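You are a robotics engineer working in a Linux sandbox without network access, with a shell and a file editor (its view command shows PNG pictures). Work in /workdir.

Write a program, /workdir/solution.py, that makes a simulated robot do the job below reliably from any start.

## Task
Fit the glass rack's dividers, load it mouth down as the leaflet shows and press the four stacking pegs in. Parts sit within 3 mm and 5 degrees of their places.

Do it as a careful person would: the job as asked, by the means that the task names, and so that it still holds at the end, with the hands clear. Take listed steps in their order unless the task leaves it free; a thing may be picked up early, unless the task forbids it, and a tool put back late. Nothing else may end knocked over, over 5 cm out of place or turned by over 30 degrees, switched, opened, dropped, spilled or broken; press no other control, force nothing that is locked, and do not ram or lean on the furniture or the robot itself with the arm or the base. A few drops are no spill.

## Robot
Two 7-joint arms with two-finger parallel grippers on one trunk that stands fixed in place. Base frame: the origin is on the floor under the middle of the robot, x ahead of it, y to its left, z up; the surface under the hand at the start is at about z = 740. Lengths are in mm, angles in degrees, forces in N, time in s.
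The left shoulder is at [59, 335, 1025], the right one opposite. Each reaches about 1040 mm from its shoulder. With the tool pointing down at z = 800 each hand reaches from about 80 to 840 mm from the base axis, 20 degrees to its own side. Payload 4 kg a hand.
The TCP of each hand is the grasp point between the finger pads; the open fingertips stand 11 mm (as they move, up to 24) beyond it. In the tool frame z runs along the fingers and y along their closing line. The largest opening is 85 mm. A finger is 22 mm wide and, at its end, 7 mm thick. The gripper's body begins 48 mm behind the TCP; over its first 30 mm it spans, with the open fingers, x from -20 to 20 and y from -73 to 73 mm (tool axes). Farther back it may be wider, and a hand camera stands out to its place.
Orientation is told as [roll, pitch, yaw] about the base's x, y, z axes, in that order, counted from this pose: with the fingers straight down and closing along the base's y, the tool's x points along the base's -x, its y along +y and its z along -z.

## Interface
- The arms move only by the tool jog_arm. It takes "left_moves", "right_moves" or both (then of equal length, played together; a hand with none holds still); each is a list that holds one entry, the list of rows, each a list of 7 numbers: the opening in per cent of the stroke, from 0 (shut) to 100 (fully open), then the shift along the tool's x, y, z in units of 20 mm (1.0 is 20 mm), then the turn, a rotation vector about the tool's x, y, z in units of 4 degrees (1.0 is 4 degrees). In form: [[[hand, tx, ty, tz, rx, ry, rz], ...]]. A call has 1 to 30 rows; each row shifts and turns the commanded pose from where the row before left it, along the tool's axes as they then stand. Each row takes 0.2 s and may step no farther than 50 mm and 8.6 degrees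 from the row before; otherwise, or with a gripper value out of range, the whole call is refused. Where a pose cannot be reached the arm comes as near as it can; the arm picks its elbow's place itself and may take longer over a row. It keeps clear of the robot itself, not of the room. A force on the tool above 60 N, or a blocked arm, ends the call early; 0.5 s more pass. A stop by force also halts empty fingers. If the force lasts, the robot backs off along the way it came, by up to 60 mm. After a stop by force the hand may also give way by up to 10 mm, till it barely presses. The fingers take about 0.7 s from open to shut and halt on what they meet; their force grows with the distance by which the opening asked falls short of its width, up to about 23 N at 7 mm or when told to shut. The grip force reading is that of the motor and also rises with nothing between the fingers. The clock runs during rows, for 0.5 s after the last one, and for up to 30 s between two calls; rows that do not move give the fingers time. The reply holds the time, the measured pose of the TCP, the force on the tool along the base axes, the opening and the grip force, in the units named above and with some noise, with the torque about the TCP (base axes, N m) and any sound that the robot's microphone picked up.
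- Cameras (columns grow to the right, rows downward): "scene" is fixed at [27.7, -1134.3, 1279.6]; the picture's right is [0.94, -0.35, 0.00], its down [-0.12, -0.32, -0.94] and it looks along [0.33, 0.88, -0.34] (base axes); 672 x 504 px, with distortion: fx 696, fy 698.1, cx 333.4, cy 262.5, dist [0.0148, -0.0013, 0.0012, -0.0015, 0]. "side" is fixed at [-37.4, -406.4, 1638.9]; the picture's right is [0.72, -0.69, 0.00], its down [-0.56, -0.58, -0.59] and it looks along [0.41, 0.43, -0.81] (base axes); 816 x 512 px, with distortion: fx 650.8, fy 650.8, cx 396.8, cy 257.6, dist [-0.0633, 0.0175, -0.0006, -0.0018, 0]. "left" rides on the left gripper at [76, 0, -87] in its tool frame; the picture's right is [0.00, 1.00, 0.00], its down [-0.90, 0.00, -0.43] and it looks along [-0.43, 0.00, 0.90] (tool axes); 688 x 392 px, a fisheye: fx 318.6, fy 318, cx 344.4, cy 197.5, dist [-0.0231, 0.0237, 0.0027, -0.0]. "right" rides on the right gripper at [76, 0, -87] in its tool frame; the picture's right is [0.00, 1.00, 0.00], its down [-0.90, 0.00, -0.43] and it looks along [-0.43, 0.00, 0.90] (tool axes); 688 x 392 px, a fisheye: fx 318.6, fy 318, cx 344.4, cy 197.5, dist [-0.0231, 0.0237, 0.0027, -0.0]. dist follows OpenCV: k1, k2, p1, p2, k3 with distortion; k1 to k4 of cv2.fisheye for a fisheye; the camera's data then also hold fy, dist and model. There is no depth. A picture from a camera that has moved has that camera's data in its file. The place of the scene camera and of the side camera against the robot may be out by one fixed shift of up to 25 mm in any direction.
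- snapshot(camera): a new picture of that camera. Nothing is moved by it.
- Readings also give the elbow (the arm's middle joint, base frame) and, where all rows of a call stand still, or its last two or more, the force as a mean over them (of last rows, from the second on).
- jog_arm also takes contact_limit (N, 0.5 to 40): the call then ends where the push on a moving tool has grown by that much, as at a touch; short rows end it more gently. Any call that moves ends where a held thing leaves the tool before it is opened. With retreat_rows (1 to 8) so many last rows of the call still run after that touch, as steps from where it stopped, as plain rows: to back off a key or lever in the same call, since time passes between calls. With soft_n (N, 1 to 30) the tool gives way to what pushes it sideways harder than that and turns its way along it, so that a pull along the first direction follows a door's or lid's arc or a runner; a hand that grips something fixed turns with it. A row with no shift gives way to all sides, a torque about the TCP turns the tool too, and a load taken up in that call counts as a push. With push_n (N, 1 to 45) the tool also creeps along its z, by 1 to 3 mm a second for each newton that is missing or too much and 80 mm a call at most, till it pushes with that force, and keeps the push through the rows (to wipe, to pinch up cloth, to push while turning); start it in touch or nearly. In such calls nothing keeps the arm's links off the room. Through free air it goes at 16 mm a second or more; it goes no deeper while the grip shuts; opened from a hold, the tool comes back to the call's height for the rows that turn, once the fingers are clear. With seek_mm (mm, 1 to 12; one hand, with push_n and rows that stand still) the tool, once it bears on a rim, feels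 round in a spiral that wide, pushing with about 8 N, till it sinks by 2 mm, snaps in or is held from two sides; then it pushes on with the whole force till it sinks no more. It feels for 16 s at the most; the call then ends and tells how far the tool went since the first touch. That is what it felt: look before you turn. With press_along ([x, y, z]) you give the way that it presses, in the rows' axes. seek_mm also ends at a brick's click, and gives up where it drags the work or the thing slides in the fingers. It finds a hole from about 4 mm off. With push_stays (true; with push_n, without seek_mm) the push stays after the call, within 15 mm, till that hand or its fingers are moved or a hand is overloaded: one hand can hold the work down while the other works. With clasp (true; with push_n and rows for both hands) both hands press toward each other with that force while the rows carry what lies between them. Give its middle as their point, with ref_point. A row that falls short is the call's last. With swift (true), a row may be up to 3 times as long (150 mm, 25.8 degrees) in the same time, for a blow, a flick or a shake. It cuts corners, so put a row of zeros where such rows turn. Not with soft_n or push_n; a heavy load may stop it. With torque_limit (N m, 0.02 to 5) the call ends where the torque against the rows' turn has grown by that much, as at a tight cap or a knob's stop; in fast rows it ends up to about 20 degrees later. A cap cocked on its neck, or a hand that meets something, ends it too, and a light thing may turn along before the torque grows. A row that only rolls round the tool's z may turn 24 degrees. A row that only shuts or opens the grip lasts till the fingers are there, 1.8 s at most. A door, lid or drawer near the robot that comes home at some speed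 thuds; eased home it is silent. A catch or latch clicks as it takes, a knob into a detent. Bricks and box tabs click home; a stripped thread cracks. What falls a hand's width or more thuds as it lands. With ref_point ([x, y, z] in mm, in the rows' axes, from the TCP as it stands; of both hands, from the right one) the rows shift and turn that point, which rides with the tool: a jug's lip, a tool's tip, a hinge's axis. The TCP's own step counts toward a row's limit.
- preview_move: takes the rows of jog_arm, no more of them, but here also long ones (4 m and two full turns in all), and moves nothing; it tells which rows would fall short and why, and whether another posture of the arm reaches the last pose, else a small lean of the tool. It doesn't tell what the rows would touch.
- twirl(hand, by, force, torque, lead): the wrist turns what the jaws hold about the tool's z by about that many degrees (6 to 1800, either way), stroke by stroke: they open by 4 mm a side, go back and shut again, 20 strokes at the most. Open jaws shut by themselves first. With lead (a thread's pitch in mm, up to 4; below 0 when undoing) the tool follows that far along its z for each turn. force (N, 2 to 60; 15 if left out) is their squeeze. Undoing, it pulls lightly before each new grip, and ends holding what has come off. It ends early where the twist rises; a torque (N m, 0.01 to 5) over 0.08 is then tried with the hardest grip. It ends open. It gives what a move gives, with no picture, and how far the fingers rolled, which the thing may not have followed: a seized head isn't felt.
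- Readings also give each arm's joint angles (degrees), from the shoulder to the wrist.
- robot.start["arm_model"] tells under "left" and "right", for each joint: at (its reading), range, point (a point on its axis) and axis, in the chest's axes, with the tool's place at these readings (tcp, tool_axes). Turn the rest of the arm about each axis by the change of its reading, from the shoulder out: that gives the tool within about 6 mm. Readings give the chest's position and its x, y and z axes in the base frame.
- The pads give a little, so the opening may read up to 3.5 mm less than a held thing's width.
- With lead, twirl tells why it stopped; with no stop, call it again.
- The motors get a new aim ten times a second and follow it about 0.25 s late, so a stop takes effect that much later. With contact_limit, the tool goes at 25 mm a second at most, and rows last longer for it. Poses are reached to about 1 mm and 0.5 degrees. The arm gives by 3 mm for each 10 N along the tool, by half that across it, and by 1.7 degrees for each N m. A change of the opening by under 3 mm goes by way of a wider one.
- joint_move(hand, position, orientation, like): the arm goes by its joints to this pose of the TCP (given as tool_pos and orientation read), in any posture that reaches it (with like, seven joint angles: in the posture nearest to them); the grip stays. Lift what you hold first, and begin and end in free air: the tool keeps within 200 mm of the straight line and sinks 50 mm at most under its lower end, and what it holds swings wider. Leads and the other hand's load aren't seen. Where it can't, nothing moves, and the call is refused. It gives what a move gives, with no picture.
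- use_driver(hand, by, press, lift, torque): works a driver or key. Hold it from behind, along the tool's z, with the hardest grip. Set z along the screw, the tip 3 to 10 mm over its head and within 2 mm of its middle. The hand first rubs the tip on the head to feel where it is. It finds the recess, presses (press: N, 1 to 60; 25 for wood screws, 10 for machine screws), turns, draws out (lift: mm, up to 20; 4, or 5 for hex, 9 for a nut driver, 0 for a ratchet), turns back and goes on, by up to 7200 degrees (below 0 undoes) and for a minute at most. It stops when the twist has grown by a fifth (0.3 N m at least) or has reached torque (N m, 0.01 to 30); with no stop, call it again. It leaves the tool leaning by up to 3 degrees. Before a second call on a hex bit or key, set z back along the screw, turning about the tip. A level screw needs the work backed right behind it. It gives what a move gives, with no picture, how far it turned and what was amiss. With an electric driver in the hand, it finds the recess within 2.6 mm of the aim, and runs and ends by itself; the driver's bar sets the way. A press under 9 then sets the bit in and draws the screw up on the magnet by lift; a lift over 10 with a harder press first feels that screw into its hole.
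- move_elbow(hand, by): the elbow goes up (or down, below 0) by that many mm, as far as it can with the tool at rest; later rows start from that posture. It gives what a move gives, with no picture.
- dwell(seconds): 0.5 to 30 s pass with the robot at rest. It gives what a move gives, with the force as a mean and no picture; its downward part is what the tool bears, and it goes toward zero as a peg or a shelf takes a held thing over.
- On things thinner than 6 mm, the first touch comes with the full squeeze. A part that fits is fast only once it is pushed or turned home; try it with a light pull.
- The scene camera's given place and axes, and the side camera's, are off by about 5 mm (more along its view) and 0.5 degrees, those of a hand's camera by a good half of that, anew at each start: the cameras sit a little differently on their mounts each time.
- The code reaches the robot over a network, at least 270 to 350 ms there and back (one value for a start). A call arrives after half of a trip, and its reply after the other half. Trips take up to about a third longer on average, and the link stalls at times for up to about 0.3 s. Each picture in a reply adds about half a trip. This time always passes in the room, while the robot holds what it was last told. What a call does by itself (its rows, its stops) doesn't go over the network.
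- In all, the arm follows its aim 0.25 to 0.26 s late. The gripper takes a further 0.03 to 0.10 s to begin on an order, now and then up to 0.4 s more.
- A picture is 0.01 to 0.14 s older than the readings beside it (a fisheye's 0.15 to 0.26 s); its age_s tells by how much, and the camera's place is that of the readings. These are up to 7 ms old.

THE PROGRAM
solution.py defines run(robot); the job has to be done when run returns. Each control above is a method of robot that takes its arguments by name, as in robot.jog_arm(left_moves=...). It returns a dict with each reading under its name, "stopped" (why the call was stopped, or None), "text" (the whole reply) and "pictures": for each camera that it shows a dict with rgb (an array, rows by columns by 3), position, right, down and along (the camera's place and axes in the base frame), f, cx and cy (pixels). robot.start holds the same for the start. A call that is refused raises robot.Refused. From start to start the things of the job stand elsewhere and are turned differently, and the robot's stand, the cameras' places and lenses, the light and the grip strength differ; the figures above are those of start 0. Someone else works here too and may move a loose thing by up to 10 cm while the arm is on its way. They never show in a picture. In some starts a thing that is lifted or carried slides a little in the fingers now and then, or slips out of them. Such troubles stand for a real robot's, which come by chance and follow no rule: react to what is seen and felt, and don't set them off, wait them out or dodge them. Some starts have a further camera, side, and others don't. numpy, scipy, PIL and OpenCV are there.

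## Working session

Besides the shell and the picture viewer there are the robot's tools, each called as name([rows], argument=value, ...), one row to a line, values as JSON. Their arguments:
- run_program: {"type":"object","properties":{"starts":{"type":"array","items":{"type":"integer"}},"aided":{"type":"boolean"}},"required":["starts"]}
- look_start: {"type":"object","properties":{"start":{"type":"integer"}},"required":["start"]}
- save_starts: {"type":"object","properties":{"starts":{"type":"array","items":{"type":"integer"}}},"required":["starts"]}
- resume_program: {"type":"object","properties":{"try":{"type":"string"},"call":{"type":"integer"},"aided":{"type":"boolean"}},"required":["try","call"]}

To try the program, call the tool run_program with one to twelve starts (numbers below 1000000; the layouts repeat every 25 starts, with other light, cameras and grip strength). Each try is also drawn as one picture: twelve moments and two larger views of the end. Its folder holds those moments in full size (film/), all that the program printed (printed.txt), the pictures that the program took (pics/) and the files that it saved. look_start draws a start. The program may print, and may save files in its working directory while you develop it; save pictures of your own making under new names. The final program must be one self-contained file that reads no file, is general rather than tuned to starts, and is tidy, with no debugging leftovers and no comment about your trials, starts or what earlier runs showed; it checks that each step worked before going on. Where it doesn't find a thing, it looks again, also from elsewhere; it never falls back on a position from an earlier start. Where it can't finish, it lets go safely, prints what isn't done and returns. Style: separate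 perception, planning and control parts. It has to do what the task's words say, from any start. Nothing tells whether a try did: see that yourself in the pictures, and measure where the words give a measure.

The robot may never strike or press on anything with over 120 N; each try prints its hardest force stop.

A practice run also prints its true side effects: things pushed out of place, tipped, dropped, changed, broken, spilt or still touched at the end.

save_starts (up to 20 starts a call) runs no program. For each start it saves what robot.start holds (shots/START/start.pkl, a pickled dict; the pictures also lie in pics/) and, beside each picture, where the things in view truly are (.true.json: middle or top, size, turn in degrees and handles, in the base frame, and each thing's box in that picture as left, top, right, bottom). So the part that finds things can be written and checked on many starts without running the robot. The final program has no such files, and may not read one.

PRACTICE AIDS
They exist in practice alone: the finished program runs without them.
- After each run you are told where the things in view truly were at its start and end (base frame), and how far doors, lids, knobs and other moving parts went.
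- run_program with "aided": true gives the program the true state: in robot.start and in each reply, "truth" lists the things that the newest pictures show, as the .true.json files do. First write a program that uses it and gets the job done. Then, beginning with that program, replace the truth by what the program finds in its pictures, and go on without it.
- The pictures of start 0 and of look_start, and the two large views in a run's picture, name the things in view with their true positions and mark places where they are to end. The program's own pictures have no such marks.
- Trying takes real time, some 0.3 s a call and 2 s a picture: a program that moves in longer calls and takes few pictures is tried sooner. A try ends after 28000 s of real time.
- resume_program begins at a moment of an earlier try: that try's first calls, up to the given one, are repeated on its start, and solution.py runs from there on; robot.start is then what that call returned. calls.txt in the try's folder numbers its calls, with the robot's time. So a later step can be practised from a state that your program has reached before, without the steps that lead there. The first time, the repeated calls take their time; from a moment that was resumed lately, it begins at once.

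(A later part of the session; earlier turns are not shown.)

```bash
cd /workdir; grep -A1 SURVEY runs/039_start310/log.txt | tail -1 | tr '|' '\n' | grep peg; grep -n "" runs/039_start310/log.txt | sed -n '/PLAN .* peg/,$p' | grep -vE "#[0-9]+ |rack \[" | cut -c1-200 | head -120
```

```text
 peg [326.3  72.9 767.8] t0 f0.90 
 peg [341.8 -39.6 767.5] t0 f0.91 
 peg [710.6 227.4 749.8] t90 f0.87 
 peg [440.  307.  771.6] t0 f0.93 
405:PLAN right peg at [341.8 -39.6 767.5] tilt 0 cost -4.7 skew 0 open 40 tool [341.8 -39.6 789.4] [  0.   0. -75.] end [413.1 113.  835.7] [  0.   -0.  -68.2] (24.6s)
407:     look v097 right [341.9 -39.8 878.6] call 394
408:  recheck p[0.6 0.9 0. ]:1.00 (0.1s)
410:     look v098 right [342.  -38.6 830.9] call 396
413:HELD peg w 18.7 in hand [-0.3  0.  50.3] ax[   1    0 -100] yaw105.0 (25.0s)
415:     look v099 right [414.5 112.2 867.1] call 402
416:     look v100 left [408.  333.2 938.8] call 403
418:  INHAND peg [ 0.5 -0.  49.2] ax[   5    0 -100] yaw105.0 fit 0.66 (0.1s)
425:     look v101 right [414.7 111.8 927.6] call 410
426:     look v102 left [408.  333.2 938.8] call 411
428:MEASURE peg [-108.  108.] err [0.3 1.2 0.6] fit 0.91 d [ 0.3 -0.1  1.2] (0.1s)
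430:PLAN left peg at [326.3  72.9 767.8] tilt 0 cost -0.3 skew 0 open 40 tool [326.3  72.9 789.7] [ 0.  0. 15.] end [ 382.3 -101.   835.7] [ 0.  -0.  21.9] (26.0s)
432:     look v103 left [326.   71.9 880.4] call 417
433:  recheck p[ 0.4  0.2 -0.3]:1.00 (0.1s)
435:     look v104 left [325.6  72.6 831. ] call 419
439:HELD peg w 18.8 in hand [ 0.1  0.  48.6] ax[   0    0 -100] yaw-165.0 (26.4s)
441:     look v105 left [ 381.4 -100.7  864.9] call 426
442:     look v106 right [ 377.1 -321.1  939. ] call 427
444:  INHAND peg [ 0.2 -0.1 47.7] ax[   2    0 -100] yaw-165.0 fit 0.50 (0.3s)
450:     look v107 left [ 383.8 -100.4  925.4] call 433
451:     look v108 right [ 377.1 -321.1  939. ] call 434
453:MEASURE peg [-108. -108.] err [0.8 1.4 0.2] fit 0.83 d [0.6 0.6 1.4] (0.1s)
455:PLAN left peg at [440.  307.1 771.5] tilt 0 cost -0.3 skew 0 open 40 tool [440.  307.1 793.4] [-0.  0. 15.] end [626.3  81.9 835.7] [ 0.  -0.  21.8] (25.0s)
457:     look v109 left [440.3 306.8 881.8] call 440
458:  recheck p[ 0.4 -0.  -0. ]:1.00 (0.1s)
460:     look v110 left [439.5 306.9 834.9] call 442
466:HELD peg w 18.5 in hand [ 0.4 -0.  49.6] ax[  -1    0 -100] yaw-165.1 (25.4s)
468:     look v111 left [626.5  82.1 866.2] call 451
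469:     look v112 right [ 599.2 -126.3  960.4] call 452
471:  INHAND peg [ 0.2 -0.  48.6] ax[   1    0 -100] yaw-165.1 fit 0.65 (0.4s)
479:     look v113 left [628.9  83.5 925.1] call 460
480:     look v114 right [ 599.2 -126.1  960.4] call 461
482:MEASURE peg [108. 108.] err [0.4 1.3 0.2] fit 0.98 d [ 0.4 -0.2  1.3] (0.1s)
483:!! SHOVES 4 ('left', array([711. , 252.7, 767.2]), array([711. , 234.7, 767.2])) (10.5s)
490:!! SETBACK in choose_fetch : no stacking peg was found where a hand can take it
494:     look v115 left [711.  284.4 957.2] call 475
495:  stray peg [713.9 213.4 770. ] (0.0s)
497:     look v116 left [713.7 269.2 916. ] call 478
499:     look v117 left [658.1 180.6 913.1] call 481
501:     look v118 left [658.4 245.8 912.8] call 484
502:!! TUMBLED peg [711.  212.5 749.9] ax[100.  -0.  -1.] x[ -1. -40. -91.] fit 0.89 (1.5s)
503:!! EXAMINED [711.1 212.4 749.5] t90 f0.86 (1.7s)
504:  recheck p[ 0. -0. -0.]:0.86 (0.0s)
505:!! SHOVES 0 [] (0.7s)
506:!! SETBACK in choose_fetch : no stacking peg was found where a hand can take it
508:!! untwist left -> [ 444.8  447.  1029.7] [-64.  32. -76.  92.  31.  81. 166.] (0.0s)
509:!! untwist right -> [ 445.3 -453.2 1030.4] [-66.  47. -96.  92.  47.  93. 151.] (0.0s)
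511:     look v119 left [709.9 211.1 963. ] call 491
512:  stray peg [708.1 211.7 770. ] (0.0s)
514:     look v120 left [721.5 220.1 925.7] call 494
517:     look v121 left [708.1 276.9 912.5] call 498
519:     look v122 left [694.9 203.9 925.8] call 501
520:!! TUMBLED peg [710.8 212.5 750.6] ax[100.  -1.   1.] x[ -1. -95.  32.] fit 0.88 (1.4s)
521:!! EXAMINED [710.9 212.4 750.1] t90 f0.87 (1.7s)
522:  recheck p[ 0. -0.  0.]:0.87 (0.0s)
523:!! SHOVES 0 [] (0.7s)
524:!! SETBACK in choose_fetch : no stacking peg was found where a hand can take it
527:!! untwist left -> [ 444.7  447.7 1029.6] [-66.  42. -90.  92.  42.  88. 155.] (0.0s)
528:!! untwist right -> [ 445.3 -453.3 1030.4] [-66.  46. -95.  91.  46.  92. 151.] (0.0s)
530:     look v123 left [710.3 211.7 962.6] call 509
531:  stray peg [708.3 211.7 770. ] (0.0s)
533:     look v124 left [708.7 227.5 926.2] call 512
535:     look v125 left [652.5 179.4 912.6] call 515
538:     look v126 left [707.7 237.  923.6] call 519
539:!! TUMBLED peg [710.9 212.3 750.8] ax[100.  -1.  -1.] x[ 1. 38. 93.] fit 0.88 (1.3s)
540:!! EXAMINED [711.1 212.1 750. ] t90 f0.85 (1.4s)
541:  recheck p[ 0. -0. -0.]:0.86 (0.0s)
542:!! SHOVES 0 [] (0.7s)
543:!! SETBACK in choose_fetch : no stacking peg was found where a hand can take it
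546:!! untwist left -> [ 445.3  446.9 1030.2] [-63.  30. -72.  92.  29.  80. 168.] (0.0s)
547:!! untwist right -> [ 445.4 -453.1 1030.3] [-66.  46. -94.  91.  45.  92. 152.] (0.0s)
549:     look v127 left [598.4 211.7 932.7] call 527
550:  stray peg [692.3 211.5 770. ] (0.0s)
552:     look v128 left [700.1 226.2 925.8] call 530
554:     look v129 left [636.  244.5 912.6] call 533
557:     look v130 left [692.8 276.3 912.4] call 537
558:!! TUMBLED peg [710.7 212.5 750.6] ax[100.  -1.  -1.] x[ 2. 50. 87.] fit 0.92 (1.4s)
559:!! EXAMINED [710.9 212.4 750.2] t90 f0.89 (1.6s)
560:  recheck p[-0.  0.  0.]:0.89 (0.0s)
561:!! SHOVES 0 [] (0.7s)
562:!! SETBACK in choose_fetch : no stacking peg was found where a hand can take it
565:!! untwist left -> [ 445.2  446.7 1030.2] [-63.  30. -72.  92.  29.  80. 168.] (0.0s)
566:!! untwist right -> [ 445.3 -453.2 1030.4] [-66.  46. -94.  91.  45.  92. 152.] (0.0s)
568:     look v131 left [655.8 308.3 934.2] call 545
569:  stray peg [711.  217.2 770. ] (0.0s)
571:     look v132 left [711.  233.5 925.8] call 548
573:     look v133 left [711.2 242.9 924. ] call 551
576:     look v134 left [655.9 184.8 912.7] call 555
577:!! TUMBLED peg [711.3 212.6 750.3] ax[100.  -1.  -1.] x[  0.  91. -42.] fit 0.89 (1.4s)
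578:!! EXAMINED [711.3 212.4 749.8] t90 f0.89 (1.6s)
579:  recheck p[-0. -0. -0.]:0.89 (0.0s)
580:!! SHOVES 0 [] (0.7s)
581:!! SETBACK in choose_fetch : no stacking peg was found where a hand can take it
583:!! untwist left -> [ 445.   446.9 1029.7] [-63.  30. -72.  92.  29.  80. 168.] (0.0s)
584:!! untwist right -> [ 445.3 -453.2 1030.3] [-66.  45. -93.  91.  44.  91. 153.] (0.0s)
586:     look v135 left [658.7 241.4 954.6] call 562
587:  stray peg [702.8 217.9 770. ] (0.0s)
589:     look v136 left [677.4 217.2 924.8] call 565
591:     look v137 left [688.7 225.5 925.7] call 568
593:     look v138 left [670.2 162.  912.5] call 571
594:!! TUMBLED peg [710.9 212.5 750.6] ax[100.  -1.  -3.] x[ 1. 99. 15.] fit 0.89 (1.3s)
595:!! EXAMINED [711.  212.5 749.8] t90 f0.86 (1.5s)
596:  recheck p[ 0.  0. -0.]:0.86 (0.0s)
597:!! SHOVES 0 [] (0.7s)
598:!! SETBACK in choose_fetch : no stacking peg was found where a hand can take it
600:!! untwist left -> [ 445.2  446.5 1030.1] [-63.  30. -72.  92.  29.  80. 168.] (0.0s)
601:!! untwist right -> [ 445.4 -453.2 1030.3] [-66.  44. -92.  91.  44.  90. 154.] (0.0s)
603:     look v139 left [680.  160.5 954.5] call 578
604:  stray peg [690.9 205.6 770. ] (0.0s)
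606:     look v140 left [677.7 183.7 923.5] call 581
608:     look v141 left [677.3 213.8 925.7] call 584
610:     look v142 left [691.5 231.1 924.6] call 587
611:!! TUMBLED peg [710.7 212.5 750.9] ax[100.  -1.  -1.] x[ -0.  62. -78.] fit 0.88 (1.2s)
612:!! EXAMINED [711.  212.2 749.9] t90 f0.87 (1.3s)
613:  recheck p[-0. -0. -0.]:0.87 (0.0s)
614:!! SHOVES 0 [] (0.6s)
615:!! SETBACK in choose_fetch : no stacking peg was found where a hand can take it
618:!! untwist left -> [ 445.2  446.5 1029.7] [-66.  37. -84.  92.  37.  85. 159.] (0.0s)
619:!! untwist right -> [ 445.3 -453.1 1030.4] [-66.  44. -92.  91.  44.  90. 154.] (0.0s)
621:     look v143 left [681.1 159.9 956.3] call 595
```

```bash
cd /workdir; ls; ls src dev; wc -l src/*; ls runs | tail -20
```

```text
dev
pics
runs
shots
solution.py
src
start0
dev:
build.sh
cal007.pkl
cam.py
debug.py
drift.py
drops.py
e1.py
e2.py
e3.py
e4.py
e5.py
e6.py
e7.py
ev.sh
hem.py
lay.py
lean.py
lib0.py
load.py
mont.py
plot.py
resume.py
rk.py
sub.py
unused.py

src:
00_head.py
10_camera.py
20_rack.py
30_parts.py
35_leaflet.py
40_scene.py
50_plan.py
60_arm.py
70_job.py
   344 src/00_head.py
   161 src/10_camera.py
   193 src/20_rack.py
   391 src/30_parts.py
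    68 src/35_leaflet.py
   178 src/40_scene.py
   500 src/50_plan.py
   195 src/60_arm.py
   639 src/70_job.py
  2669 total
036_start308
036_start309
036_start95
037_start168
037_start302
037_start73
038_start304
038_start73
039_start310
039_start311
039_start312
039_start313
039_start314
039_start315
039_start316
039_start317
039_start318
039_start319
039_start320
039_start321
```

```bash
cd /workdir; cat dev/build.sh; cat dev/load.py; cat /tmp/b9.py; cat dev/resume.py; cat dev/ev.sh
```

```text
#!/bin/bash
# build.sh            -> clean solution ; build.sh debug [extra.py] -> with logging
cd /workdir
if [ "$1" = debug ]; then cat src/*.py dev/debug.py $2 > solution.py; else cat src/*.py > solution.py; fi
python3 -c "import ast;ast.parse(open('/workdir/solution.py').read())"
import glob,pickle,sys,os,time,json
for _f in sorted(glob.glob('/workdir/src/*.py')): exec(compile(open(_f).read(),_f,'exec'))
np.set_printoptions(suppress=True,linewidth=170,precision=2)
Z6=np.zeros(9)
def rp(r,side): return Pose(np.array(r[side+'_tool_pos'],float),Rotation.from_euler('xyz',r[side+'_orientation'],degrees=True).as_matrix()@TOOL_DOWN)
CAL=pickle.load(open('/workdir/dev/cal007.pkl','rb'))
def v7(s,i): return lv(f'/workdir/runs/007_start{s}/v{i:03d}.pkl',mount=CAL[s,'left' if 2<=i<=10 else 'right'])
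def lv(f,side='left',mount=None,w=None):
    pic,r=pickle.load(open(f,'rb'))
    if isinstance(pic['rgb'],bytes):
        pic['rgb']=cv2.imdecode(np.frombuffer(pic['rgb'],np.uint8),1)[...,::-1]; side=r['side']
        if mount is None: mount=r['mount']
    if mount is None: mount=Z6
    mount=np.r_[mount,np.zeros(9-len(mount))]; T=rp(r,side).shifted(mount[6:]); w=r.get(side+'_grip_width',85) if w is None else w
    v=None
    if 'other_mount' in r:
        A=Arm(None,side,r); B=Arm(None,'left' if side=='right' else 'right',r); A.other=B; A.mount=mount; B.mount=r['other_mount']; v=A.view(pic)
    v=v or View(pic,[T.apply(p) for p in finger_parts(w)],mount); v.tool=T; v.r=r; return v
def sv(s):
    d=pickle.load(open(f'/workdir/shots/{s}/start.pkl','rb')); return [View(d['pictures'][c],[rp(d,c).apply(p) for p in finger_parts(85)],Z6) for c in ('left','right')]
def draw(v,pts=(),sc=2,mask=False,cols=((0,0,255),(0,255,0),(255,0,255),(255,255,0),(0,255,255)),px=()):
    im=v.rgb[...,::-1].copy()
    if mask: im[v.clear<.5]=im[v.clear<.5]//2+np.array([100,0,0],np.uint8)
    im=cv2.resize(im,None,fx=sc,fy=sc,interpolation=cv2.INTER_CUBIC if sc>1 else cv2.INTER_AREA)
    for k,P in enumerate([v.project(np.asarray(P)) for P in pts if len(P)]+list(px)):
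        for u in P.reshape(-1,2):
            if np.abs(u).max()<5000: cv2.circle(im,tuple(np.round(((u+.5)*sc-.5)*8).astype(int).tolist()),7,cols[k%len(cols)],-1,cv2.LINE_AA,3)
    return im
def tile(ims,cols,out='/tmp/m.png'):
    h=max(i.shape[0] for i in ims); w=max(i.shape[1] for i in ims)
    ims=[np.pad(i,((0,h-i.shape[0]),(0,w-i.shape[1]),(0,0))) for i in ims]
    while len(ims)%cols: ims.append(np.zeros_like(ims[0]))
    cv2.imwrite(out,np.vstack([np.hstack(ims[i:i+cols]) for i in range(0,len(ims),cols)]))

def pe(v,part):
    p,t,o,rim,vis=part_edges(part,v.pose.p); return p[vis]
def crop(v,im,sc,P,m=25):
    u=v.project(np.asarray(P).reshape(-1,3)); a=np.maximum(u.min(0)-m,0); b=u.max(0)+m
    return im[int(a[1]*sc):int(b[1]*sc),int(a[0]*sc):int(b[0]*sc)]

_casts={}
def rv(run,i,**k):
    v=lv(f'/workdir/runs/{run}/v{i:03d}.pkl',**k)
    if 'cast' in v.r: v.cast=v.r['cast']; return v
    if run not in _casts:
        V=[lv(f'/workdir/runs/{run}/v{j:03d}.pkl') for j in range(1,25) if os.path.exists(f'/workdir/runs/{run}/v{j:03d}.pkl')]
        _casts[run]={s:np.median([w.cast for w in V if w.r['side']==s],axis=0) for s in SIDES}
    v.cast=_casts[run][v.r['side']]; return v
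def scene_of(v):
    d=v.r['scene']; T=lambda t: None if t is None else Pose(*t); sc=Scene()
    sc.rack=T(d['rack']); sc.leaflet=d['leaflet'] and Leaflet(T(d['leaflet']))
    sc.places=[Place(k,T(a),T(b)) for k,a,b in d['places']]; sc.loose=[Part(k,T(a)) for k,a in d['loose']]
    sc.fittings=[Block(T(a),h) for a,h in d.get('fittings',[])]; sc.trays=[T(t) for t in d.get('trays',[])]
    sc.load=d['load'] and (d['load'][0],d['load'][1],T(d['load'][2])); return sc
def ov(v,sc=1,scene=None):
    S=scene or scene_of(v); P=[pe(v,p) for p in S.things()]
    return draw(v,[np.vstack(P)[::2] if P else []],sc=sc)
def survey_views(run,idx=range(3,19)):
    v24=rv(run,24); mts={v24.r['side']:v24.r['mount'],('left' if v24.r['side']=='right' else 'right'):v24.r['other_mount']}
    return [rv(run,i,mount=mts[rv(run,i).r['side']]) for i in idx], scene_of(rv(run,19))
def ortho(v,frame,half,sc=2):
    a,b=np.meshgrid(np.arange(-half[0],half[0],1/sc),np.arange(-half[1],half[1],1/sc))
    return v.sample(v.rgb,v.project(frame.apply(np.stack([a,b,0*a],-1))))[...,::-1].copy()
exec(open('/workdir/dev/load.py').read())
import re
run='037_start73'; last=max(int(f[-7:-4]) for f in glob.glob(f'/workdir/runs/{run}/v*.pkl'))
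L=open(f'/workdir/runs/{run}/log.txt').read().split('\n')
i=[int(m[1]) for l in L[:511] if (m:=re.match(r'\s+look v(\d+)',l))][-2]
v=rv(run,i); S=scene_of(v); side,kind,ih=S.load
start=pickle.load(open('/workdir/shots/0/start.pkl','rb')); P=Planner(S,start)
hands={s:rp(v.r,s) for s in SIDES}; part=Part(kind,hands[side]@ih)
targets=[S.rack@p.pose for p in S.places if not p.filled]
print(part.tilt,ih.p,P.free_spots(part))
for poses in P.stopovers(part,targets,hands):
    print(len(poses),[ (round(c),i) for c,i,_ in P.seats(side,kind,ih,poses,hands[side])])
    for pose in poses[:1]:
        for spin in turns_of(kind):
            tool=pose@spin@ih.inverse()
            if tool.R[2,2]<-0.9 and abs(tool.R[2,1])<0.3: print('   ',tool.p,P.strain(side,tool),P.room([tool],30,S.obstacles()+S.fittings,finger_floor(Part(kind,pose))),finger_floor(Part(kind,pose)),tool.apply(hand_balls(30)[:,:3])[:,2].min())
# python3 dev/resume.py RUN VIEW [more places to fill]  -> /tmp/res.py ; prints the call to resume from
import sys,pickle,re,base64,numpy as np,os,glob
run,i=sys.argv[1],int(sys.argv[2]); more=int(sys.argv[3]) if len(sys.argv)>3 else 1
ld=lambda j:pickle.load(open(f'/workdir/runs/{run}/v{j:03d}.pkl','rb'))[1]
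m=ld(i); other='left' if m['side']=='right' else 'right'
casts={}
for j in range(1,i+1): q=ld(j); casts[q['side']]=q['cast']
model=pickle.load(open('/workdir/shots/0/start.pkl','rb'))['arm_model']
blob=base64.b64encode(pickle.dumps(dict(scene=m['scene'],mounts={m['side']:m['mount'],other:m['other_mount']},casts=casts,model=model))).decode()
open('/tmp/res.py','w').write('''
import base64 as _b64
_S=_pk.loads(_b64.b64decode(%r)); _MORE=%d
_pi=Planner.__init__
Planner.__init__=lambda s,sc,st:_pi(s,sc,{'arm_model':_S['model'],**st})
def _survey(self):
    d=_S['scene']; T=lambda t: None if t is None else Pose(*t); sc=self.scene
    sc.rack=T(d['rack']); sc.leaflet=Leaflet(T(d['leaflet']))
    sc.places=[Place(k,T(a),T(b),b is not None) for k,a,b in d['places']]; sc.loose=[Part(k,T(a),0.9) for k,a in d['loose']]
    sc.fittings=[Block(T(a),h) for a,h in d['fittings']]; sc.trays=[T(t) for t in d['trays']]
    for s,a in self.arms.items(): a.set_mount(_S['mounts'][s]); a.casts=[_S['casts'][s]]*9
    if d['load']: a=self.arms[d['load'][0]]; a.asked=0; self.load=Load(a,d['load'][1],T(d['load'][2]),False)
    _S['stop']=sum(bool(p.filled) for p in sc.places)+_MORE
    return True
Job.survey=_survey
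_fn=Job.fill_next
class _Done(Exception): pass
def _fn2(self):
    if sum(bool(p.filled) for p in self.scene.places)>=_S['stop']: raise _Done
    return _fn(self)
Job.fill_next=_fn2
_do=Job.do
def _do2(self):
    try: _do(self)
    except _Done: pass
Job.do=_do2
'''%(blob,more))
calls=[l.split() for l in open(f'/workdir/runs/{run}/calls.txt')]
snaps=[int(c[0]) for c in calls if c[-1]=='snapshot']
n_own=len(glob.glob(f'/workdir/runs/{run}/v*.pkl'))
print('resume at call',snaps[len(snaps)-n_own+i-1],'loose',[(k,a[0].round()) for k,a in m['scene']['loose'] if k in sys.argv[4:]])
#!/bin/bash
# ev.sh run [starts...] : the notable events of each start
r=$1; shift
for s in ${@:-$(ls -d /workdir/runs/${r}_start* | sed 's/.*start//' | sort -n)}; do echo "== $s"; grep -nE '^!!|preview NO|RELAY|^END|Traceback|Error|thud' /workdir/runs/${r}_start$s/log.txt | sed 's/ ([0-9.]*s)//' | cut -c1-${W:-170} | awk '{k=$0; sub(/^[0-9]*:/,"",k); if(k!=p) print; p=k}' | head -${N:-14}; done
```

```bash
cd /workdir; cat src/50_plan.py
```

```text
# ======================================================================================
# Planning
# ======================================================================================

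SIDES = {"left": 1, "right": -1}
HIGH_HOVER, LOW_HOVER = 90.0, 42.0
HANDOVER_GAP = 120.0
FINGER_PLAY = 21.0
SHOVE = 50.0
ELBOW_SWINGS = np.radians([[20.0], [35.0], [50.0]])


def hand_angles(side, R):
    """The tool's lean as a level rotation vector, and its yaw counted within what this arm's wrist turns through."""
    axis = np.cross(-EZ, R[:, 2])
    lean = unit(axis) * angle_between(-EZ, R[:, 2])
    middle = 135.0 * SIDES[side]
    return np.array([lean[0], lean[1], middle + wrap(heading(from_rotvec(-lean) @ R @ -EX) - middle)])


def path_through(side, waypoints, step, turn_step=8.4):
    """Poses along straight lines through the waypoints, no more than a step apart, each waypoint twice."""
    poses = []
    for a, b in zip(waypoints, waypoints[1:]):
        first, last = hand_angles(side, a.R), hand_angles(side, b.R)
        change = np.hypot(*(last - first)[:2]) + abs(last[2] - first[2])
        count = int(max(1, np.ceil(np.linalg.norm(b.p - a.p) / step), np.ceil(change / turn_step)))
        poses += poses[-1:]
        for share in np.arange(1, count + 1) / count:
            x, y, yaw = first + share * (last - first)
            poses.append(Pose(a.p + share * (b.p - a.p), from_rotvec([x, y, 0]) @ tool_axes(yaw)))
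    return poses


def backed(tool, by):
    return tool.shifted(-by * tool.R[:, 2])


def raised(tool, by):
    return tool.shifted(by * EZ)


def entry_height(kind):
    """How far over its seat a part is held while the cameras check it."""
    return PIN + 16 if kind == "peg" else DIVIDER_HEIGHT + 18


def release_gap(kind):
    return 8.0 if kind in GLASSES else 11.0


def finger_floor(part):
    """How low the fingertips may go beside a part: clear of the trays' rims, unless it lies lower."""
    lowest = part.surface()[:, 2].min() + (-2.6 if part.kind in DIVIDERS else 1.0)
    return TABLE + TRAY_RIM if part.tilt < 20 else min(lowest, TABLE + TRAY_RIM)


def turns_of(kind):
    """The turns about its upright that leave a part looking the same."""
    return [level_pose(0, 0, 0, yaw) for yaw in range(0, 360, 180 if kind in DIVIDERS else 15)]


def divider_grips(tilt):
    """Pinches on a divider's upper edge, deep or shallow; if it has fallen, also on its lower edge and its face."""
    for lean, along, way in itertools.product((0, 15, -15, 30, -30), (0, 10, 17, 52, 66, 80, 89), (-1, 1)):
        if along or way > 0:
            yield abs(lean) + 0.3 * abs(way * along + 6), tool_axes(0, lean), [way * along, 0, 40], 12
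    if tilt < 20:
        yield from ((55 + 0.3 * abs(along + 6), TOOL_DOWN, [along, 0, 40], 0) for along in (-17, -10, 0, 10, 17))
        return
    for lean, along in itertools.product((0, 30, -30), (-66, 66, 0)):
        yield 80 + abs(lean), turn(EX, 180) @ tool_axes(0, lean), [along, 0, 14], 12
    spots = [(along, 0) for along in (20, 55, 68, 80, 89)] + [(along, 7) for along in range(78, 97, 3)]
    rise = abs(np.cos(np.radians(tilt)))
    depths = [(65, 7, 90)] + [(90, 1.8 + rise * DIVIDER_HEIGHT / 2, 180 - tilt)] * bool(rise < 0.7)
    for face, way, (along, lean), (cost, past, roll) in itertools.product((1, -1), (1, -1), spots, depths):
        axes, point = turn(EX, face * roll) @ turn(EY, -way * lean), [way * along, 0, DIVIDER_HEIGHT / 2]
        yield cost + 0.2 * abs(along - 55) + lean, axes, point, past - 0.1 * lean


def glass_grips(kind, tilt):
    """Grips across a glass near its closed end; if it has fallen, also near its mouth, so as to hand it over."""
    for lean in range(-165, 181, 15):
        if abs(lean) <= (45 if tilt < 20 else 60):
            yield abs(lean), tool_axes(0, lean), [0, 0, 68 if abs(lean) <= 45 else height_of(kind) - 20], 12
        if tilt >= 20 and abs(lean) >= 60:
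            for height, past in itertools.product((28, 16), (12, 6)):
                cost = 0.6 * abs(abs(lean) - min(tilt, 135)) + 28 - height + 3 * (12 - past)
                yield cost, tool_axes(0, lean), [0, 0, height], past


def peg_grips(tilt):
    """Grips across a peg's head; for one that has fallen they end short of the table, and some go from end to end."""
    if tilt < 60:
        yield from ((abs(lean), tool_axes(0, lean), [0, 0, 37], 12) for lean in range(-45, 46, 15))
    if tilt < 20:
        return
    for lean, sign in itertools.product(range(30, 151, 15), (1, -1)):
        cos, sin = np.cos(np.radians(lean)), np.sin(np.radians(lean))
        cost = 25 + 0.4 * min(abs(lean - 55), abs(lean - 100) + 10) + 20 * cos ** 6
        for extra, height, depth in ((0, 37, 7.5), (45, 28, 3.5)):
            past = (depth - 11 * abs(cos)) / sin
            yield cost + extra, tool_axes(0, sign * lean), [0, 0, height - 0.5 * (12 - past) * cos], past
    for sign, (aside, past) in itertools.product((1, -1), ((0, 7.5), (2, 5.3), (-2, 5.3), (5.7, 5.3), (-5.7, 5.3))):
        yield 60 + abs(aside), turn(EX, sign * 90), [aside, 0, height_of("peg") / 2], past


def grips_for(kind, tilt):
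    """Ways to hold a part, the best first: their cost, and the tool's pose in the part's frame.

    They are listed as cost, the tool's axes, a point of the part and how far the fingertips go past it.
    """
    rows = divider_grips(tilt) if kind in DIVIDERS else peg_grips(tilt) if kind == "peg" else glass_grips(kind, tilt)
    grips = [(cost, Pose(np.array(point, float), R), past) for cost, R, point, past in rows]
    return [(cost, backed(grip, fingertip(grip_width(kind, grip.inverse())) - past))
            for cost, grip, past in sorted(grips, key=lambda row: row[0])]


def taking_grips(kind, in_hand):
    """The grips with which the other hand can take over a part that is held in this way, each with its cost."""
    giver = hand_balls(round(grip_width(kind, in_hand)))
    centres = in_hand.inverse().apply(giver[:, :3])
    for (cost, grip), spin in itertools.product(grips_for(kind, 0), turns_of(kind)[::1 if kind in DIVIDERS else 2]):
        taker = hand_balls(round(grip_width(kind, grip.inverse()) + FINGER_PLAY))
        if np.min(cdist(centres, (spin @ grip).apply(taker[:, :3])) - taker[:, 3] - giver[:, 3:]) > 12:
            yield cost, spin @ grip


def skews_for(part, grip):
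    """By how many degrees the fingers may meet a part askew with this grip, each with its cost.

    A lying peg swings round between them. A divider that stands too far off for an upright hand tips in its clips;
    beyond their play that takes a shallow pinch, since a deep one would lever the tray up.
    """
    width = grip_width(part.kind, grip.inverse())
    if part.kind == "peg" and part.tilt >= 60:
        return [(0.8 * abs(skew), skew) for skew in (0, 15, -15, 30, -30) if abs(skew) < 30 or width <= 50]
    if part.kind not in DIVIDERS or part.tilt >= 20:
        return [(0.0, 0)]
    shallow = backed(grip, -fingertip(width)).p[2] > DIVIDER_HEIGHT - 15
    skews = (9, 11, 13) if shallow else (0, 2, 4, 6, 7)
    return [(4.0 * skew, signed) for skew in skews for signed in sorted({skew, -skew})]


def skewed(part, by):
    """A part's pose once fingers that met it askew by so many degrees have turned it their way."""
    pivot, axis = (part.pose.apply(CLIP_TOP / 3 * EZ), part.lengthwise) if part.kind in DIVIDERS else (part.middle, EZ)
    return Pose(pivot, turn(axis, by)) @ part.pose.shifted(-pivot)


def is_tipped(part, skew):
    """Whether a part is a divider that is tipped in its clips, and so has to be drawn out along its own plane."""
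    return part.kind in DIVIDERS and skew != 0


def free_run(part, way, obstacles):
    """How far a part can slide in a direction before it meets something, up to SHOVE mm."""
    steps = np.arange(0, SHOVE + 5, 2.0)
    points = part.surface() + steps[:, None, None] * way
    gaps = np.array([obstacle.distance(points).min(axis=1) for obstacle in obstacles])
    blocked = np.any(gaps < np.minimum(gaps[:, :1], 0) - 1, axis=0)
    return steps[blocked.argmax() if blocked.any() else -1] - 4


@dataclass
class Fetch:
    """A plan to pick a part up: which hand holds it how, and where it could then go."""
    cost: float
    side: str
    part: Part
    grip: Pose
    skew: float
    opening: float
    end: Pose

    @property
    def tool(self):
        return skewed(self.part, self.skew) @ self.grip


class Planner:
    """Chooses grips, ways and viewpoints that are within reach and keep the hands clear of things."""

    def __init__(self, scene, start):
        self.scene = scene
        self.shoulder, self.bones = {}, {}
        chest = Pose(np.array(start["chest position"], float), np.array(start["chest axes"], float).T)
        for side in SIDES:
            model = start["arm_model"][side]
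            shoulder, elbow, wrist = np.array(model["point"], float)[[1, 3, 5]]
            self.shoulder[side] = chest.apply(shoulder)
            self.bones[side] = np.linalg.norm([elbow - shoulder, wrist - elbow, model["tcp"] - wrist], axis=1)
        self.random = np.random.default_rng(0)
        self.daring = 0.0

    def whim(self):
        """A random cost that makes plans differ after setbacks."""
        return self.daring * self.random.random()

    def spare(self, side, tool):
        """How far a pose is from the nearest of the arm's limits, in mm or thirds of a degree; the elbow may swing."""
        (upper, fore, hand), sign = self.bones[side], SIDES[side]
        arm = backed(tool, hand).p - self.shoulder[side]
        length = np.linalg.norm(arm)
        stretch = min(upper + fore - 8 - length, 0.4 * (length - 270))
        if stretch < 0:
            return stretch
        along, ahead = arm / length, (upper ** 2 - fore ** 2 + length ** 2) / (2 * length)
        up = unit(EZ - along[2] * along)
        swings = np.cos(ELBOW_SWINGS) * up + sign * np.sin(ELBOW_SWINGS) * np.cross(up, along)
        forearm = unit(arm - ahead * along - np.sqrt(upper ** 2 - ahead ** 2) * swings) @ tool.R
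        bend = np.degrees(np.arccos(forearm[:, 2]))
        yaw = sign * hand_angles(side, tool.R)[2]
        roll = yaw + wrap(sign * np.degrees(np.arctan2(-forearm[:, 1], -forearm[:, 0])) - yaw)
        lift = np.degrees(np.arcsin(along[2]) + np.arccos(ahead / upper))
        wrist = np.minimum.reduce([112 - bend, 0.5 * (bend - 8), roll - 3, 357 - roll]).max()
        return min(stretch, 3 * min(wrist, 92 - lift, yaw + 42, 305 - yaw))

    def strain(self, side, *tools):
        """0 where the arm reaches all these poses at ease, more near its limits, infinite beyond them."""
        spare = min(self.spare(side, tool) for tool in tools)
        return np.inf if spare < 0 else max(0.0, 0.4 * (36 - spare))

    @staticmethod
    def room(tools, opening, obstacles, floor=TABLE + TRAY_RIM):
        """The hand's least clearance in these poses; its fingertips may go down to the floor."""
        balls = hand_balls(round(opening))
        lowest = np.where(balls[:, 2] > -15, floor, TABLE + TRAY_RIM + 4) + balls[:, 3]
        least = 10.0
        for tool in tools:
            points = tool.apply(balls[:, :3])
            if (points[:, 2] < lowest).any():
                return -1.0
            for group in (balls[:, 2] > -60, balls[:, 2] <= -60):
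                least = clearance(obstacles, points[group], balls[group, 3], least)
            if least < 0:
                break
        return least

    def pick_room(self, part, tool, opening, but=None):
        """The least clearance while the hand comes down on a part, closes on it and lifts it."""
        obstacles, floor = self.scene.obstacles(but or part) + self.scene.fittings, finger_floor(part)
        width = grip_width(part.kind, tool.inverse() @ part.pose)
        least = self.room([backed(tool, by) for by in (0, 20, LOW_HOVER, HIGH_HOVER)], opening, obstacles, floor)
        for closing, lifts in (((opening + width) / 2, (0,)), (width, (0, 20, LOW_HOVER, HIGH_HOVER))):
            if least > 0:
                least = min(least, self.room([raised(tool, by) for by in lifts], closing, obstacles, floor - 0.5))
        return least

    def best_few(self, options, room_of, count=3):
        """Of (cost, *rest) options the few cheapest, a lack of room counted in; those without room are left out."""
        kept = []
        for cost, *rest in sorted((option for option in options if np.isfinite(option[0])), key=lambda o: o[0]):
            if len(kept) >= count and cost > kept[count - 1][0]:
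                break
            room = room_of(*rest)
            if room > 1.0:
                kept = sorted(kept + [(cost + 60 / room - 6, *rest)], key=lambda option: option[0])
        return kept[:count]

    def turn_cost(self, side, a, b):
        return 0.06 * np.abs(hand_angles(side, a.R) - hand_angles(side, b.R)).sum() + self.whim()

    def seats(self, side, kind, in_hand, targets, coming_from, but=None):
        """Ways to set a held part at one of the targets: cost, the target's index and the part's pose there."""
        options, rise = [], entry_height(kind)
        loose = [part for part in self.scene.loose if part is not but]
        for index, target in enumerate(targets):
            if clearance(loose, Part(kind, target).surface()) < -1:
                continue
            near_first = 0.03 * (500 - np.linalg.norm(target.p[:2] - self.shoulder[side][:2]))
            for spin in turns_of(kind):
                tool = target @ spin @ in_hand.inverse()
                if tool.R[2, 2] > (0.05 if kind == "peg" else -0.45) or abs(tool.R[2, 1]) > 0.3:
                    continue
                cost = self.strain(side, tool, raised(tool, rise + 25)) + self.turn_cost(side, coming_from, tool)
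                options.append((cost + near_first + 0.03 * SIDES[side] * target.p[1], index, target @ spin))
        obstacles = self.scene.obstacles(but) + self.scene.fittings

        def room_of(_, seat):
            tool = seat @ in_hand.inverse()
            sweep = [raised(tool, by) for by in (0, 20, rise, HIGH_HOVER)]
            opening = grip_width(kind, in_hand) + release_gap(kind)
            return self.room(sweep, opening, obstacles, finger_floor(Part(kind, seat)) - 2.5)

        return self.best_few(options, room_of)

    def picks(self, side, part, grip, now, but):
        """Ways to come down on a part with this grip: cost, the grip as turned round the part, skew and opening."""
        options, width = [], grip_width(part.kind, grip.inverse())
        for skew_cost, skew in skews_for(part, grip):
            pose, span = skewed(part, skew), width + 0.6 * abs(skew)
            for held in (spin @ grip for spin in turns_of(part.kind)):
                tool = pose @ held
                if tool.R[2, 2] < -0.45 and (part.kind != "peg" or abs(tool.R[2, 1]) < 0.3):
                    lifted = tool if is_tipped(part, skew) else raised(tool, HIGH_HOVER)
                    cost = self.strain(side, tool, backed(tool, HIGH_HOVER), lifted)
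                    cost += skew_cost + 30 * tool.R[2, 1] ** 2 + self.turn_cost(side, now, tool)
                    options += [(cost + extra, held, skew, span + gap)
                                for extra, gap in ((0, FINGER_PLAY), (4, 11), (12, 6))]

        def room_of(held, skew, opening):
            return self.pick_room(part, skewed(part, skew) @ held, opening, but)

        return self.best_few(options, room_of, 2)

    def fetches(self, part, targets, hands, but=None, enough=6):
        """Plans to pick a part up such that it can be set at one of the targets, if any are given; the best first."""
        plans = []
        for (grip_cost, grip), side in itertools.product(grips_for(part.kind, part.tilt), SIDES):
            if len(plans) >= enough and (enough == 1 or grip_cost > plans[enough - 1].cost):
                break
            picks = self.picks(side, part, grip, hands[side], but)
            if not picks or (targets is None and not any(taking_grips(part.kind, grip.inverse()))):
                continue
            across = 0.2 * max(0.0, -SIDES[side] * (part.middle[1] - self.scene.rack.p[1]))
            ends = [(0, 0, None)] if targets is None else self.seats(
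                side, part.kind, grip.inverse(), targets, part.pose @ picks[0][1], but or part)
            plans += [Fetch(grip_cost + across + cost + end_cost, side, part, *pick, seat and seat @ grip)
                      for (cost, *pick), (end_cost, _, seat) in itertools.product(picks, ends[:2])]
            plans.sort(key=lambda plan: plan.cost)
        return plans

    def route(self, side, start, goal, opening, load=None, others=(), but=None):
        """Waypoints that lead up, across and down to the goal by a short, safe way; None if there are none."""
        balls = np.vstack([hand_balls(round(opening))[::5], body_balls()])
        if load is not None:
            balls = np.vstack([balls, np.column_stack([load, np.zeros(len(load))])])
        tall = list(others) + ([self.scene.leaflet] if self.scene.leaflet else [])
        low = [obstacle for obstacle in self.scene.obstacles(but) if obstacle is not self.scene.leaflet]

        def gaps(*tools):
            """The room beyond the safe margins: beside the tall things, and over the table and the low ones."""
            points = np.vstack([tool.apply(balls[:, :3]) for tool in tools])
            radii = np.tile(balls[:, 3], len(tools))
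            over, under = np.min(points[:, 2] - radii) - TABLE - CLIP_TOP - 12, points[:, 2] - radii < TABLE + 190
            if over > -1 and under.any():
                over = min(over, clearance(low, points[under], radii[under], 15) - 14)
            return clearance(tall, points, radii, 12) - 8, over

        def column(end, tight):
            free = []
            for tool in (raised(end, by) for by in np.arange(0, 300, 10)):
                beside, over = gaps(tool)
                if beside < tight or self.spare(side, tool) < min(0, self.spare(side, end) - 8):
                    break
                free += [tool] * bool(over > 0)
            return free[:1] + free[1:14:3]

        def free(a, b):
            if (id(a), id(b)) not in tried:
                tools = [a] + path_through(side, [a, b], 15.0)
                beside, over = gaps(*tools)
                leaving, arriving = any(a is tool for tool in exits), any(b is tool for tool in entries)
                tried[id(a), id(b)] = (over > -1 and beside >= min(tight_start * leaving, tight_goal * arriving)
                                       and min(self.spare(side, tool) for tool in tools[::3]) >= least_spare)
            return tried[id(a), id(b)]

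        def length(way):
            points = np.array([tool.p for tool in (start, *way, goal)])
            return np.linalg.norm(np.diff(points, axis=0), axis=1).sum() + 0.5 * points[:, 2].max() + 15 * len(way)

        tight_start, tight_goal = min(0, gaps(start)[0] - 1), np.clip(gaps(goal)[0] - 1, -8, 0)
        least_spare = min(0, self.spare(side, start) - 8)
        exits, entries, tried = column(start, tight_start), column(goal, tight_goal), {}
        if not exits or not entries:
            return None
        detours = [()] + [(via,) for via in self.vias(side, exits[0], entries[0]) if min(gaps(via)) > 0]
        for way in sorted(((a, *detour, b) for a in exits for b in entries for detour in detours), key=length):
            if all(free(a, b) for a, b in zip(way, way[1:])):
                return [*way, goal]
        return None

    def vias(self, side, a, b):
        """Poses by way of which the hand might get from one pose to another."""
        yaw = (hand_angles(side, a.R)[2] + hand_angles(side, b.R)[2]) / 2
        spots = [point + shift for point in (a.p, (a.p + b.p) / 2, b.p)
                 for shift in (0, -130 * EX, 130 * SIDES[side] * EY, 130 * (SIDES[side] * EY - EX))]
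        poses = [Pose(np.array([*spot[:2], z]), R) for spot in spots for R in (a.R, b.R, tool_axes(yaw))
                 for z in (max(a.p[2], b.p[2]), max(min(a.p[2], b.p[2]) + 80, TABLE + 230))]
        return [pose for pose in poses if self.spare(side, pose) > 0]

    def viewpoints(self, side, point, now, distance, earlier=()):
        """Poses from which a hand's camera looks down on a point, from another side than the earlier views."""
        options, obstacles = [], self.scene.obstacles()
        for yaw, lean in itertools.product(range(0, 360, 30), (0, 15, -15, -30, 30)):
            R = tool_axes(yaw, lean)
            sight = R @ turn(EY, -14) @ EZ
            tool = Pose(point - distance * sight - R @ CAMERA_ON_TOOL, R)
            cost = sum(1.5 * max(0.0, 42 - angle_between(sight, point - view.pose.p)) for view in earlier)
            cost += 40 * (self.scene.leaflet.distance(point - np.outer((60, 120, 180), sight)).min() < 10)
            cost += self.strain(side, tool) + self.turn_cost(side, now, tool) + 0.3 * abs(lean + 5)
            options.append((cost, tool))
        return [tool for _, tool in self.best_few(options, lambda tool: self.room([tool], STROKE, obstacles), 5)]

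    def lookouts(self, side, part, now, avoid):
        """Poses from which the idle hand's camera sees a part over the rack from aside, the best first."""
        options, sign = [], SIDES[side]
        glance = turn(EY, -12) @ turn(EX, 14 * sign)
        for swing, distance, roll in itertools.product(range(-40, 61, 10), (330, 370, 420), (0, 25, 50)):
            away = turn(EZ, sign * (90 + swing)) @ EX
            sight = from_rotvec(42 * np.cross(EZ, away)) @ tool_axes(sign * swing) @ glance
            R = sight @ turn(EZ, -sign * roll) @ glance.T
            tool = Pose(part.middle - distance * sight[:, 2] - R @ CAMERA_ON_TOOL, R)
            edge_on = abs(unit(sight[:, 2] * [1, 1, 0]) @ part.pose.R[:, 0]) if part.kind in DIVIDERS else 0
            cost = 0.1 * (distance - 330) + 0.05 * (abs(swing) + roll) + 40 * edge_on ** 6
            options.append((self.strain(side, tool) + cost + 0.03 * np.linalg.norm(tool.p - now.p) + self.whim(), tool))
        obstacles = self.scene.obstacles() + list(avoid)
        return [tool for _, tool in self.best_few(options, lambda tool: self.room([tool], STROKE, obstacles) - 5, 4)]

    def pushes(self, part, point):
        """Sides and poses in which shut fingertips touch this point on a part's top, the best first."""
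        options = []
        for side, yaw, lean in itertools.product(SIDES, range(0, 360, 15), (0, 15, -15)):
            tool = backed(Pose(point, tool_axes(part.pose.yaw + yaw, lean)), fingertip(0))
            across = 30 * abs(tool.R[:, 0] @ part.pose.R[:, 0]) if part.kind in DIVIDERS else 0
            options.append((self.strain(side, tool, raised(tool, HIGH_HOVER)) + abs(lean) + across
                            + self.turn_cost(side, Pose(point, TOOL_DOWN), tool), side, tool))
        obstacles = [obstacle for obstacle in self.scene.obstacles() if obstacle.distance(point) > 8]
        found = self.best_few(options, lambda _, tool: self.room([raised(tool, -3), raised(tool, 30)], 0, obstacles), 6)
        return [option[1:] for option in found]

    def free_spots(self, but):
        """Level spots on and beside the trays with room round them, the best few on either side of the rack."""
        scene, spots = self.scene, []
        others = scene.obstacles(but) + scene.fittings
        for tray in scene.trays:
            points = tray.apply(box_corners(np.arange(-105, 106, 35), (-220, -75, -38, 0, 38, 75, 220), (0,)))
            points[:, 2] = scene.floor(points)
            rooms = np.array([clearance(others, point[None] + 12 * EZ, enough=90) for point in points])
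            for _ in range(3):
                best = np.argmax(rooms - 0.1 * np.abs(points[:, 0] - 500))
                spots += [points[best]] * bool(rooms[best] > 50)
                rooms[np.linalg.norm(points - points[best], axis=1) < 80] = 0
        return spots

    def stopovers(self, part, targets, hands):
        """Sets of poses in which a round part can be put down so as to get a better grip on it, the best set first."""
        spots = sorted(self.free_spots(part), key=lambda spot: np.linalg.norm(spot - part.middle))
        for spot in spots if part.tilt < 45 else ():
            yield [Pose(spot, np.eye(3))]
        for spot in spots:
            lying = [laid_down(part.kind, spot, yaw) for yaw in range(0, 360, 60)]
            yield [each.pose for each in lying if self.fetches(each, targets, hands, but=part, enough=1)]

    def destinations(self, part, targets, hands):
        """Where to take a part, the best first: to the targets, to the other hand (None) or to a stopover."""
        if part.kind == "peg":
            return itertools.chain([targets], self.stopovers(part, targets, hands))
        return [None, targets] if part.kind in GLASSES and part.tilt > 45 else [targets, None]

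    def handovers(self, side, kind, in_hand, hands):
        """Ways to pass a held part to the other hand: its pose in the air and that hand's grip, the best first."""
        other, options = next(each for each in SIDES if each != side), []
        spot = np.array([min(self.scene.leaflet.pose.p[0] - 140, 500), 0, TABLE + 260])
        for cost, grip in itertools.islice(taking_grips(kind, in_hand), 10):
            for R in Rotation.random(600, self.random).as_matrix():
                tools = {side: Pose(spot, R) @ in_hand.inverse(), other: Pose(spot, R) @ grip}
                if all(tool.R[2, 2] < -0.1 and SIDES[each] * tool.R[1, 2] < -0.3 for each, tool in tools.items()):
                    effort = sum(self.strain(each, tool, backed(tool, HANDOVER_GAP)) + 10 * abs(tool.R[0, 2] - 0.3)
                                 + 20 * tool.R[2, 2] + self.turn_cost(each, hands[each], tool)
                                 for each, tool in tools.items())
                    options.append((cost + effort, Pose(spot, R), grip))
        options = sorted((option for option in options if np.isfinite(option[0])), key=lambda option: option[0])
        return [option[1:] for option in options[:8]]

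    def shoves_toward(self, part, way, run, obstacles):
        """Ways for shut fingertips to push a part so far in this direction: cost, side, start and end."""
        options, floor = [], finger_floor(part)
        reach = DIVIDER_HALF - 10 if part.kind in DIVIDERS else part.height / 2 - 5
        for along, depth, yaw in itertools.product((0, reach, -reach), (12, 0), heading(way) + np.arange(0, 360, 90)):
            point = part.middle + along * part.lengthwise
            tip = Pose(np.array([*point[:2], max(floor + 2, point[2] - depth)]), tool_axes(yaw))
            starts = (backed(tip, fingertip(0)).shifted(-by * way) for by in range(10, 140, 3))
            start = next((start for start in starts if self.room([start], 0, [part], floor) > 4), None)
            for side in SIDES if start else ():
                end = start.shifted((run + 6) * way)
                cost = self.strain(side, start, end, raised(start, HIGH_HOVER)) - 0.03 * SIDES[side] * point[1]
                cost += self.turn_cost(side, Pose(point, TOOL_DOWN), start) - 0.5 * depth
                options.append((cost + 0.3 * abs(np.cross(way, point - part.middle)[2]), side, start, end))

        def room_of(_, start, end):
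            sweep = [raised(tool, by) for tool in (start, end) for by in (0, 20, LOW_HOVER, HIGH_HOVER)]
            return self.room(sweep + [start.shifted((end.p - start.p) / 2)], 0, obstacles, floor)

        return self.best_few(options, room_of, 2)

    def shoves(self, part):
        """Sides, starts and ends for pushing a fallen part out to where it can be gripped, the best first."""
        options, obstacles = [], self.scene.obstacles(part) + self.scene.fittings
        for way in circle(16) @ turn(EZ, heading(part.lengthwise)).T:
            run = free_run(part, way, obstacles)
            pushes = self.shoves_toward(part, way, run, obstacles) if run > 9 else []
            moved = Part(part.kind, part.pose.shifted(run * way))
            freed = bool(pushes) and any(self.picks(side, moved, grip, pushes[0][2], part)
                                         for _, grip in grips_for(part.kind, part.tilt) for side in SIDES)
            options += [(cost - 60 * freed - 0.5 * run, *rest) for cost, *rest in pushes]
        return [option[1:] for option in sorted(options, key=lambda option: option[0])[:4]]
```

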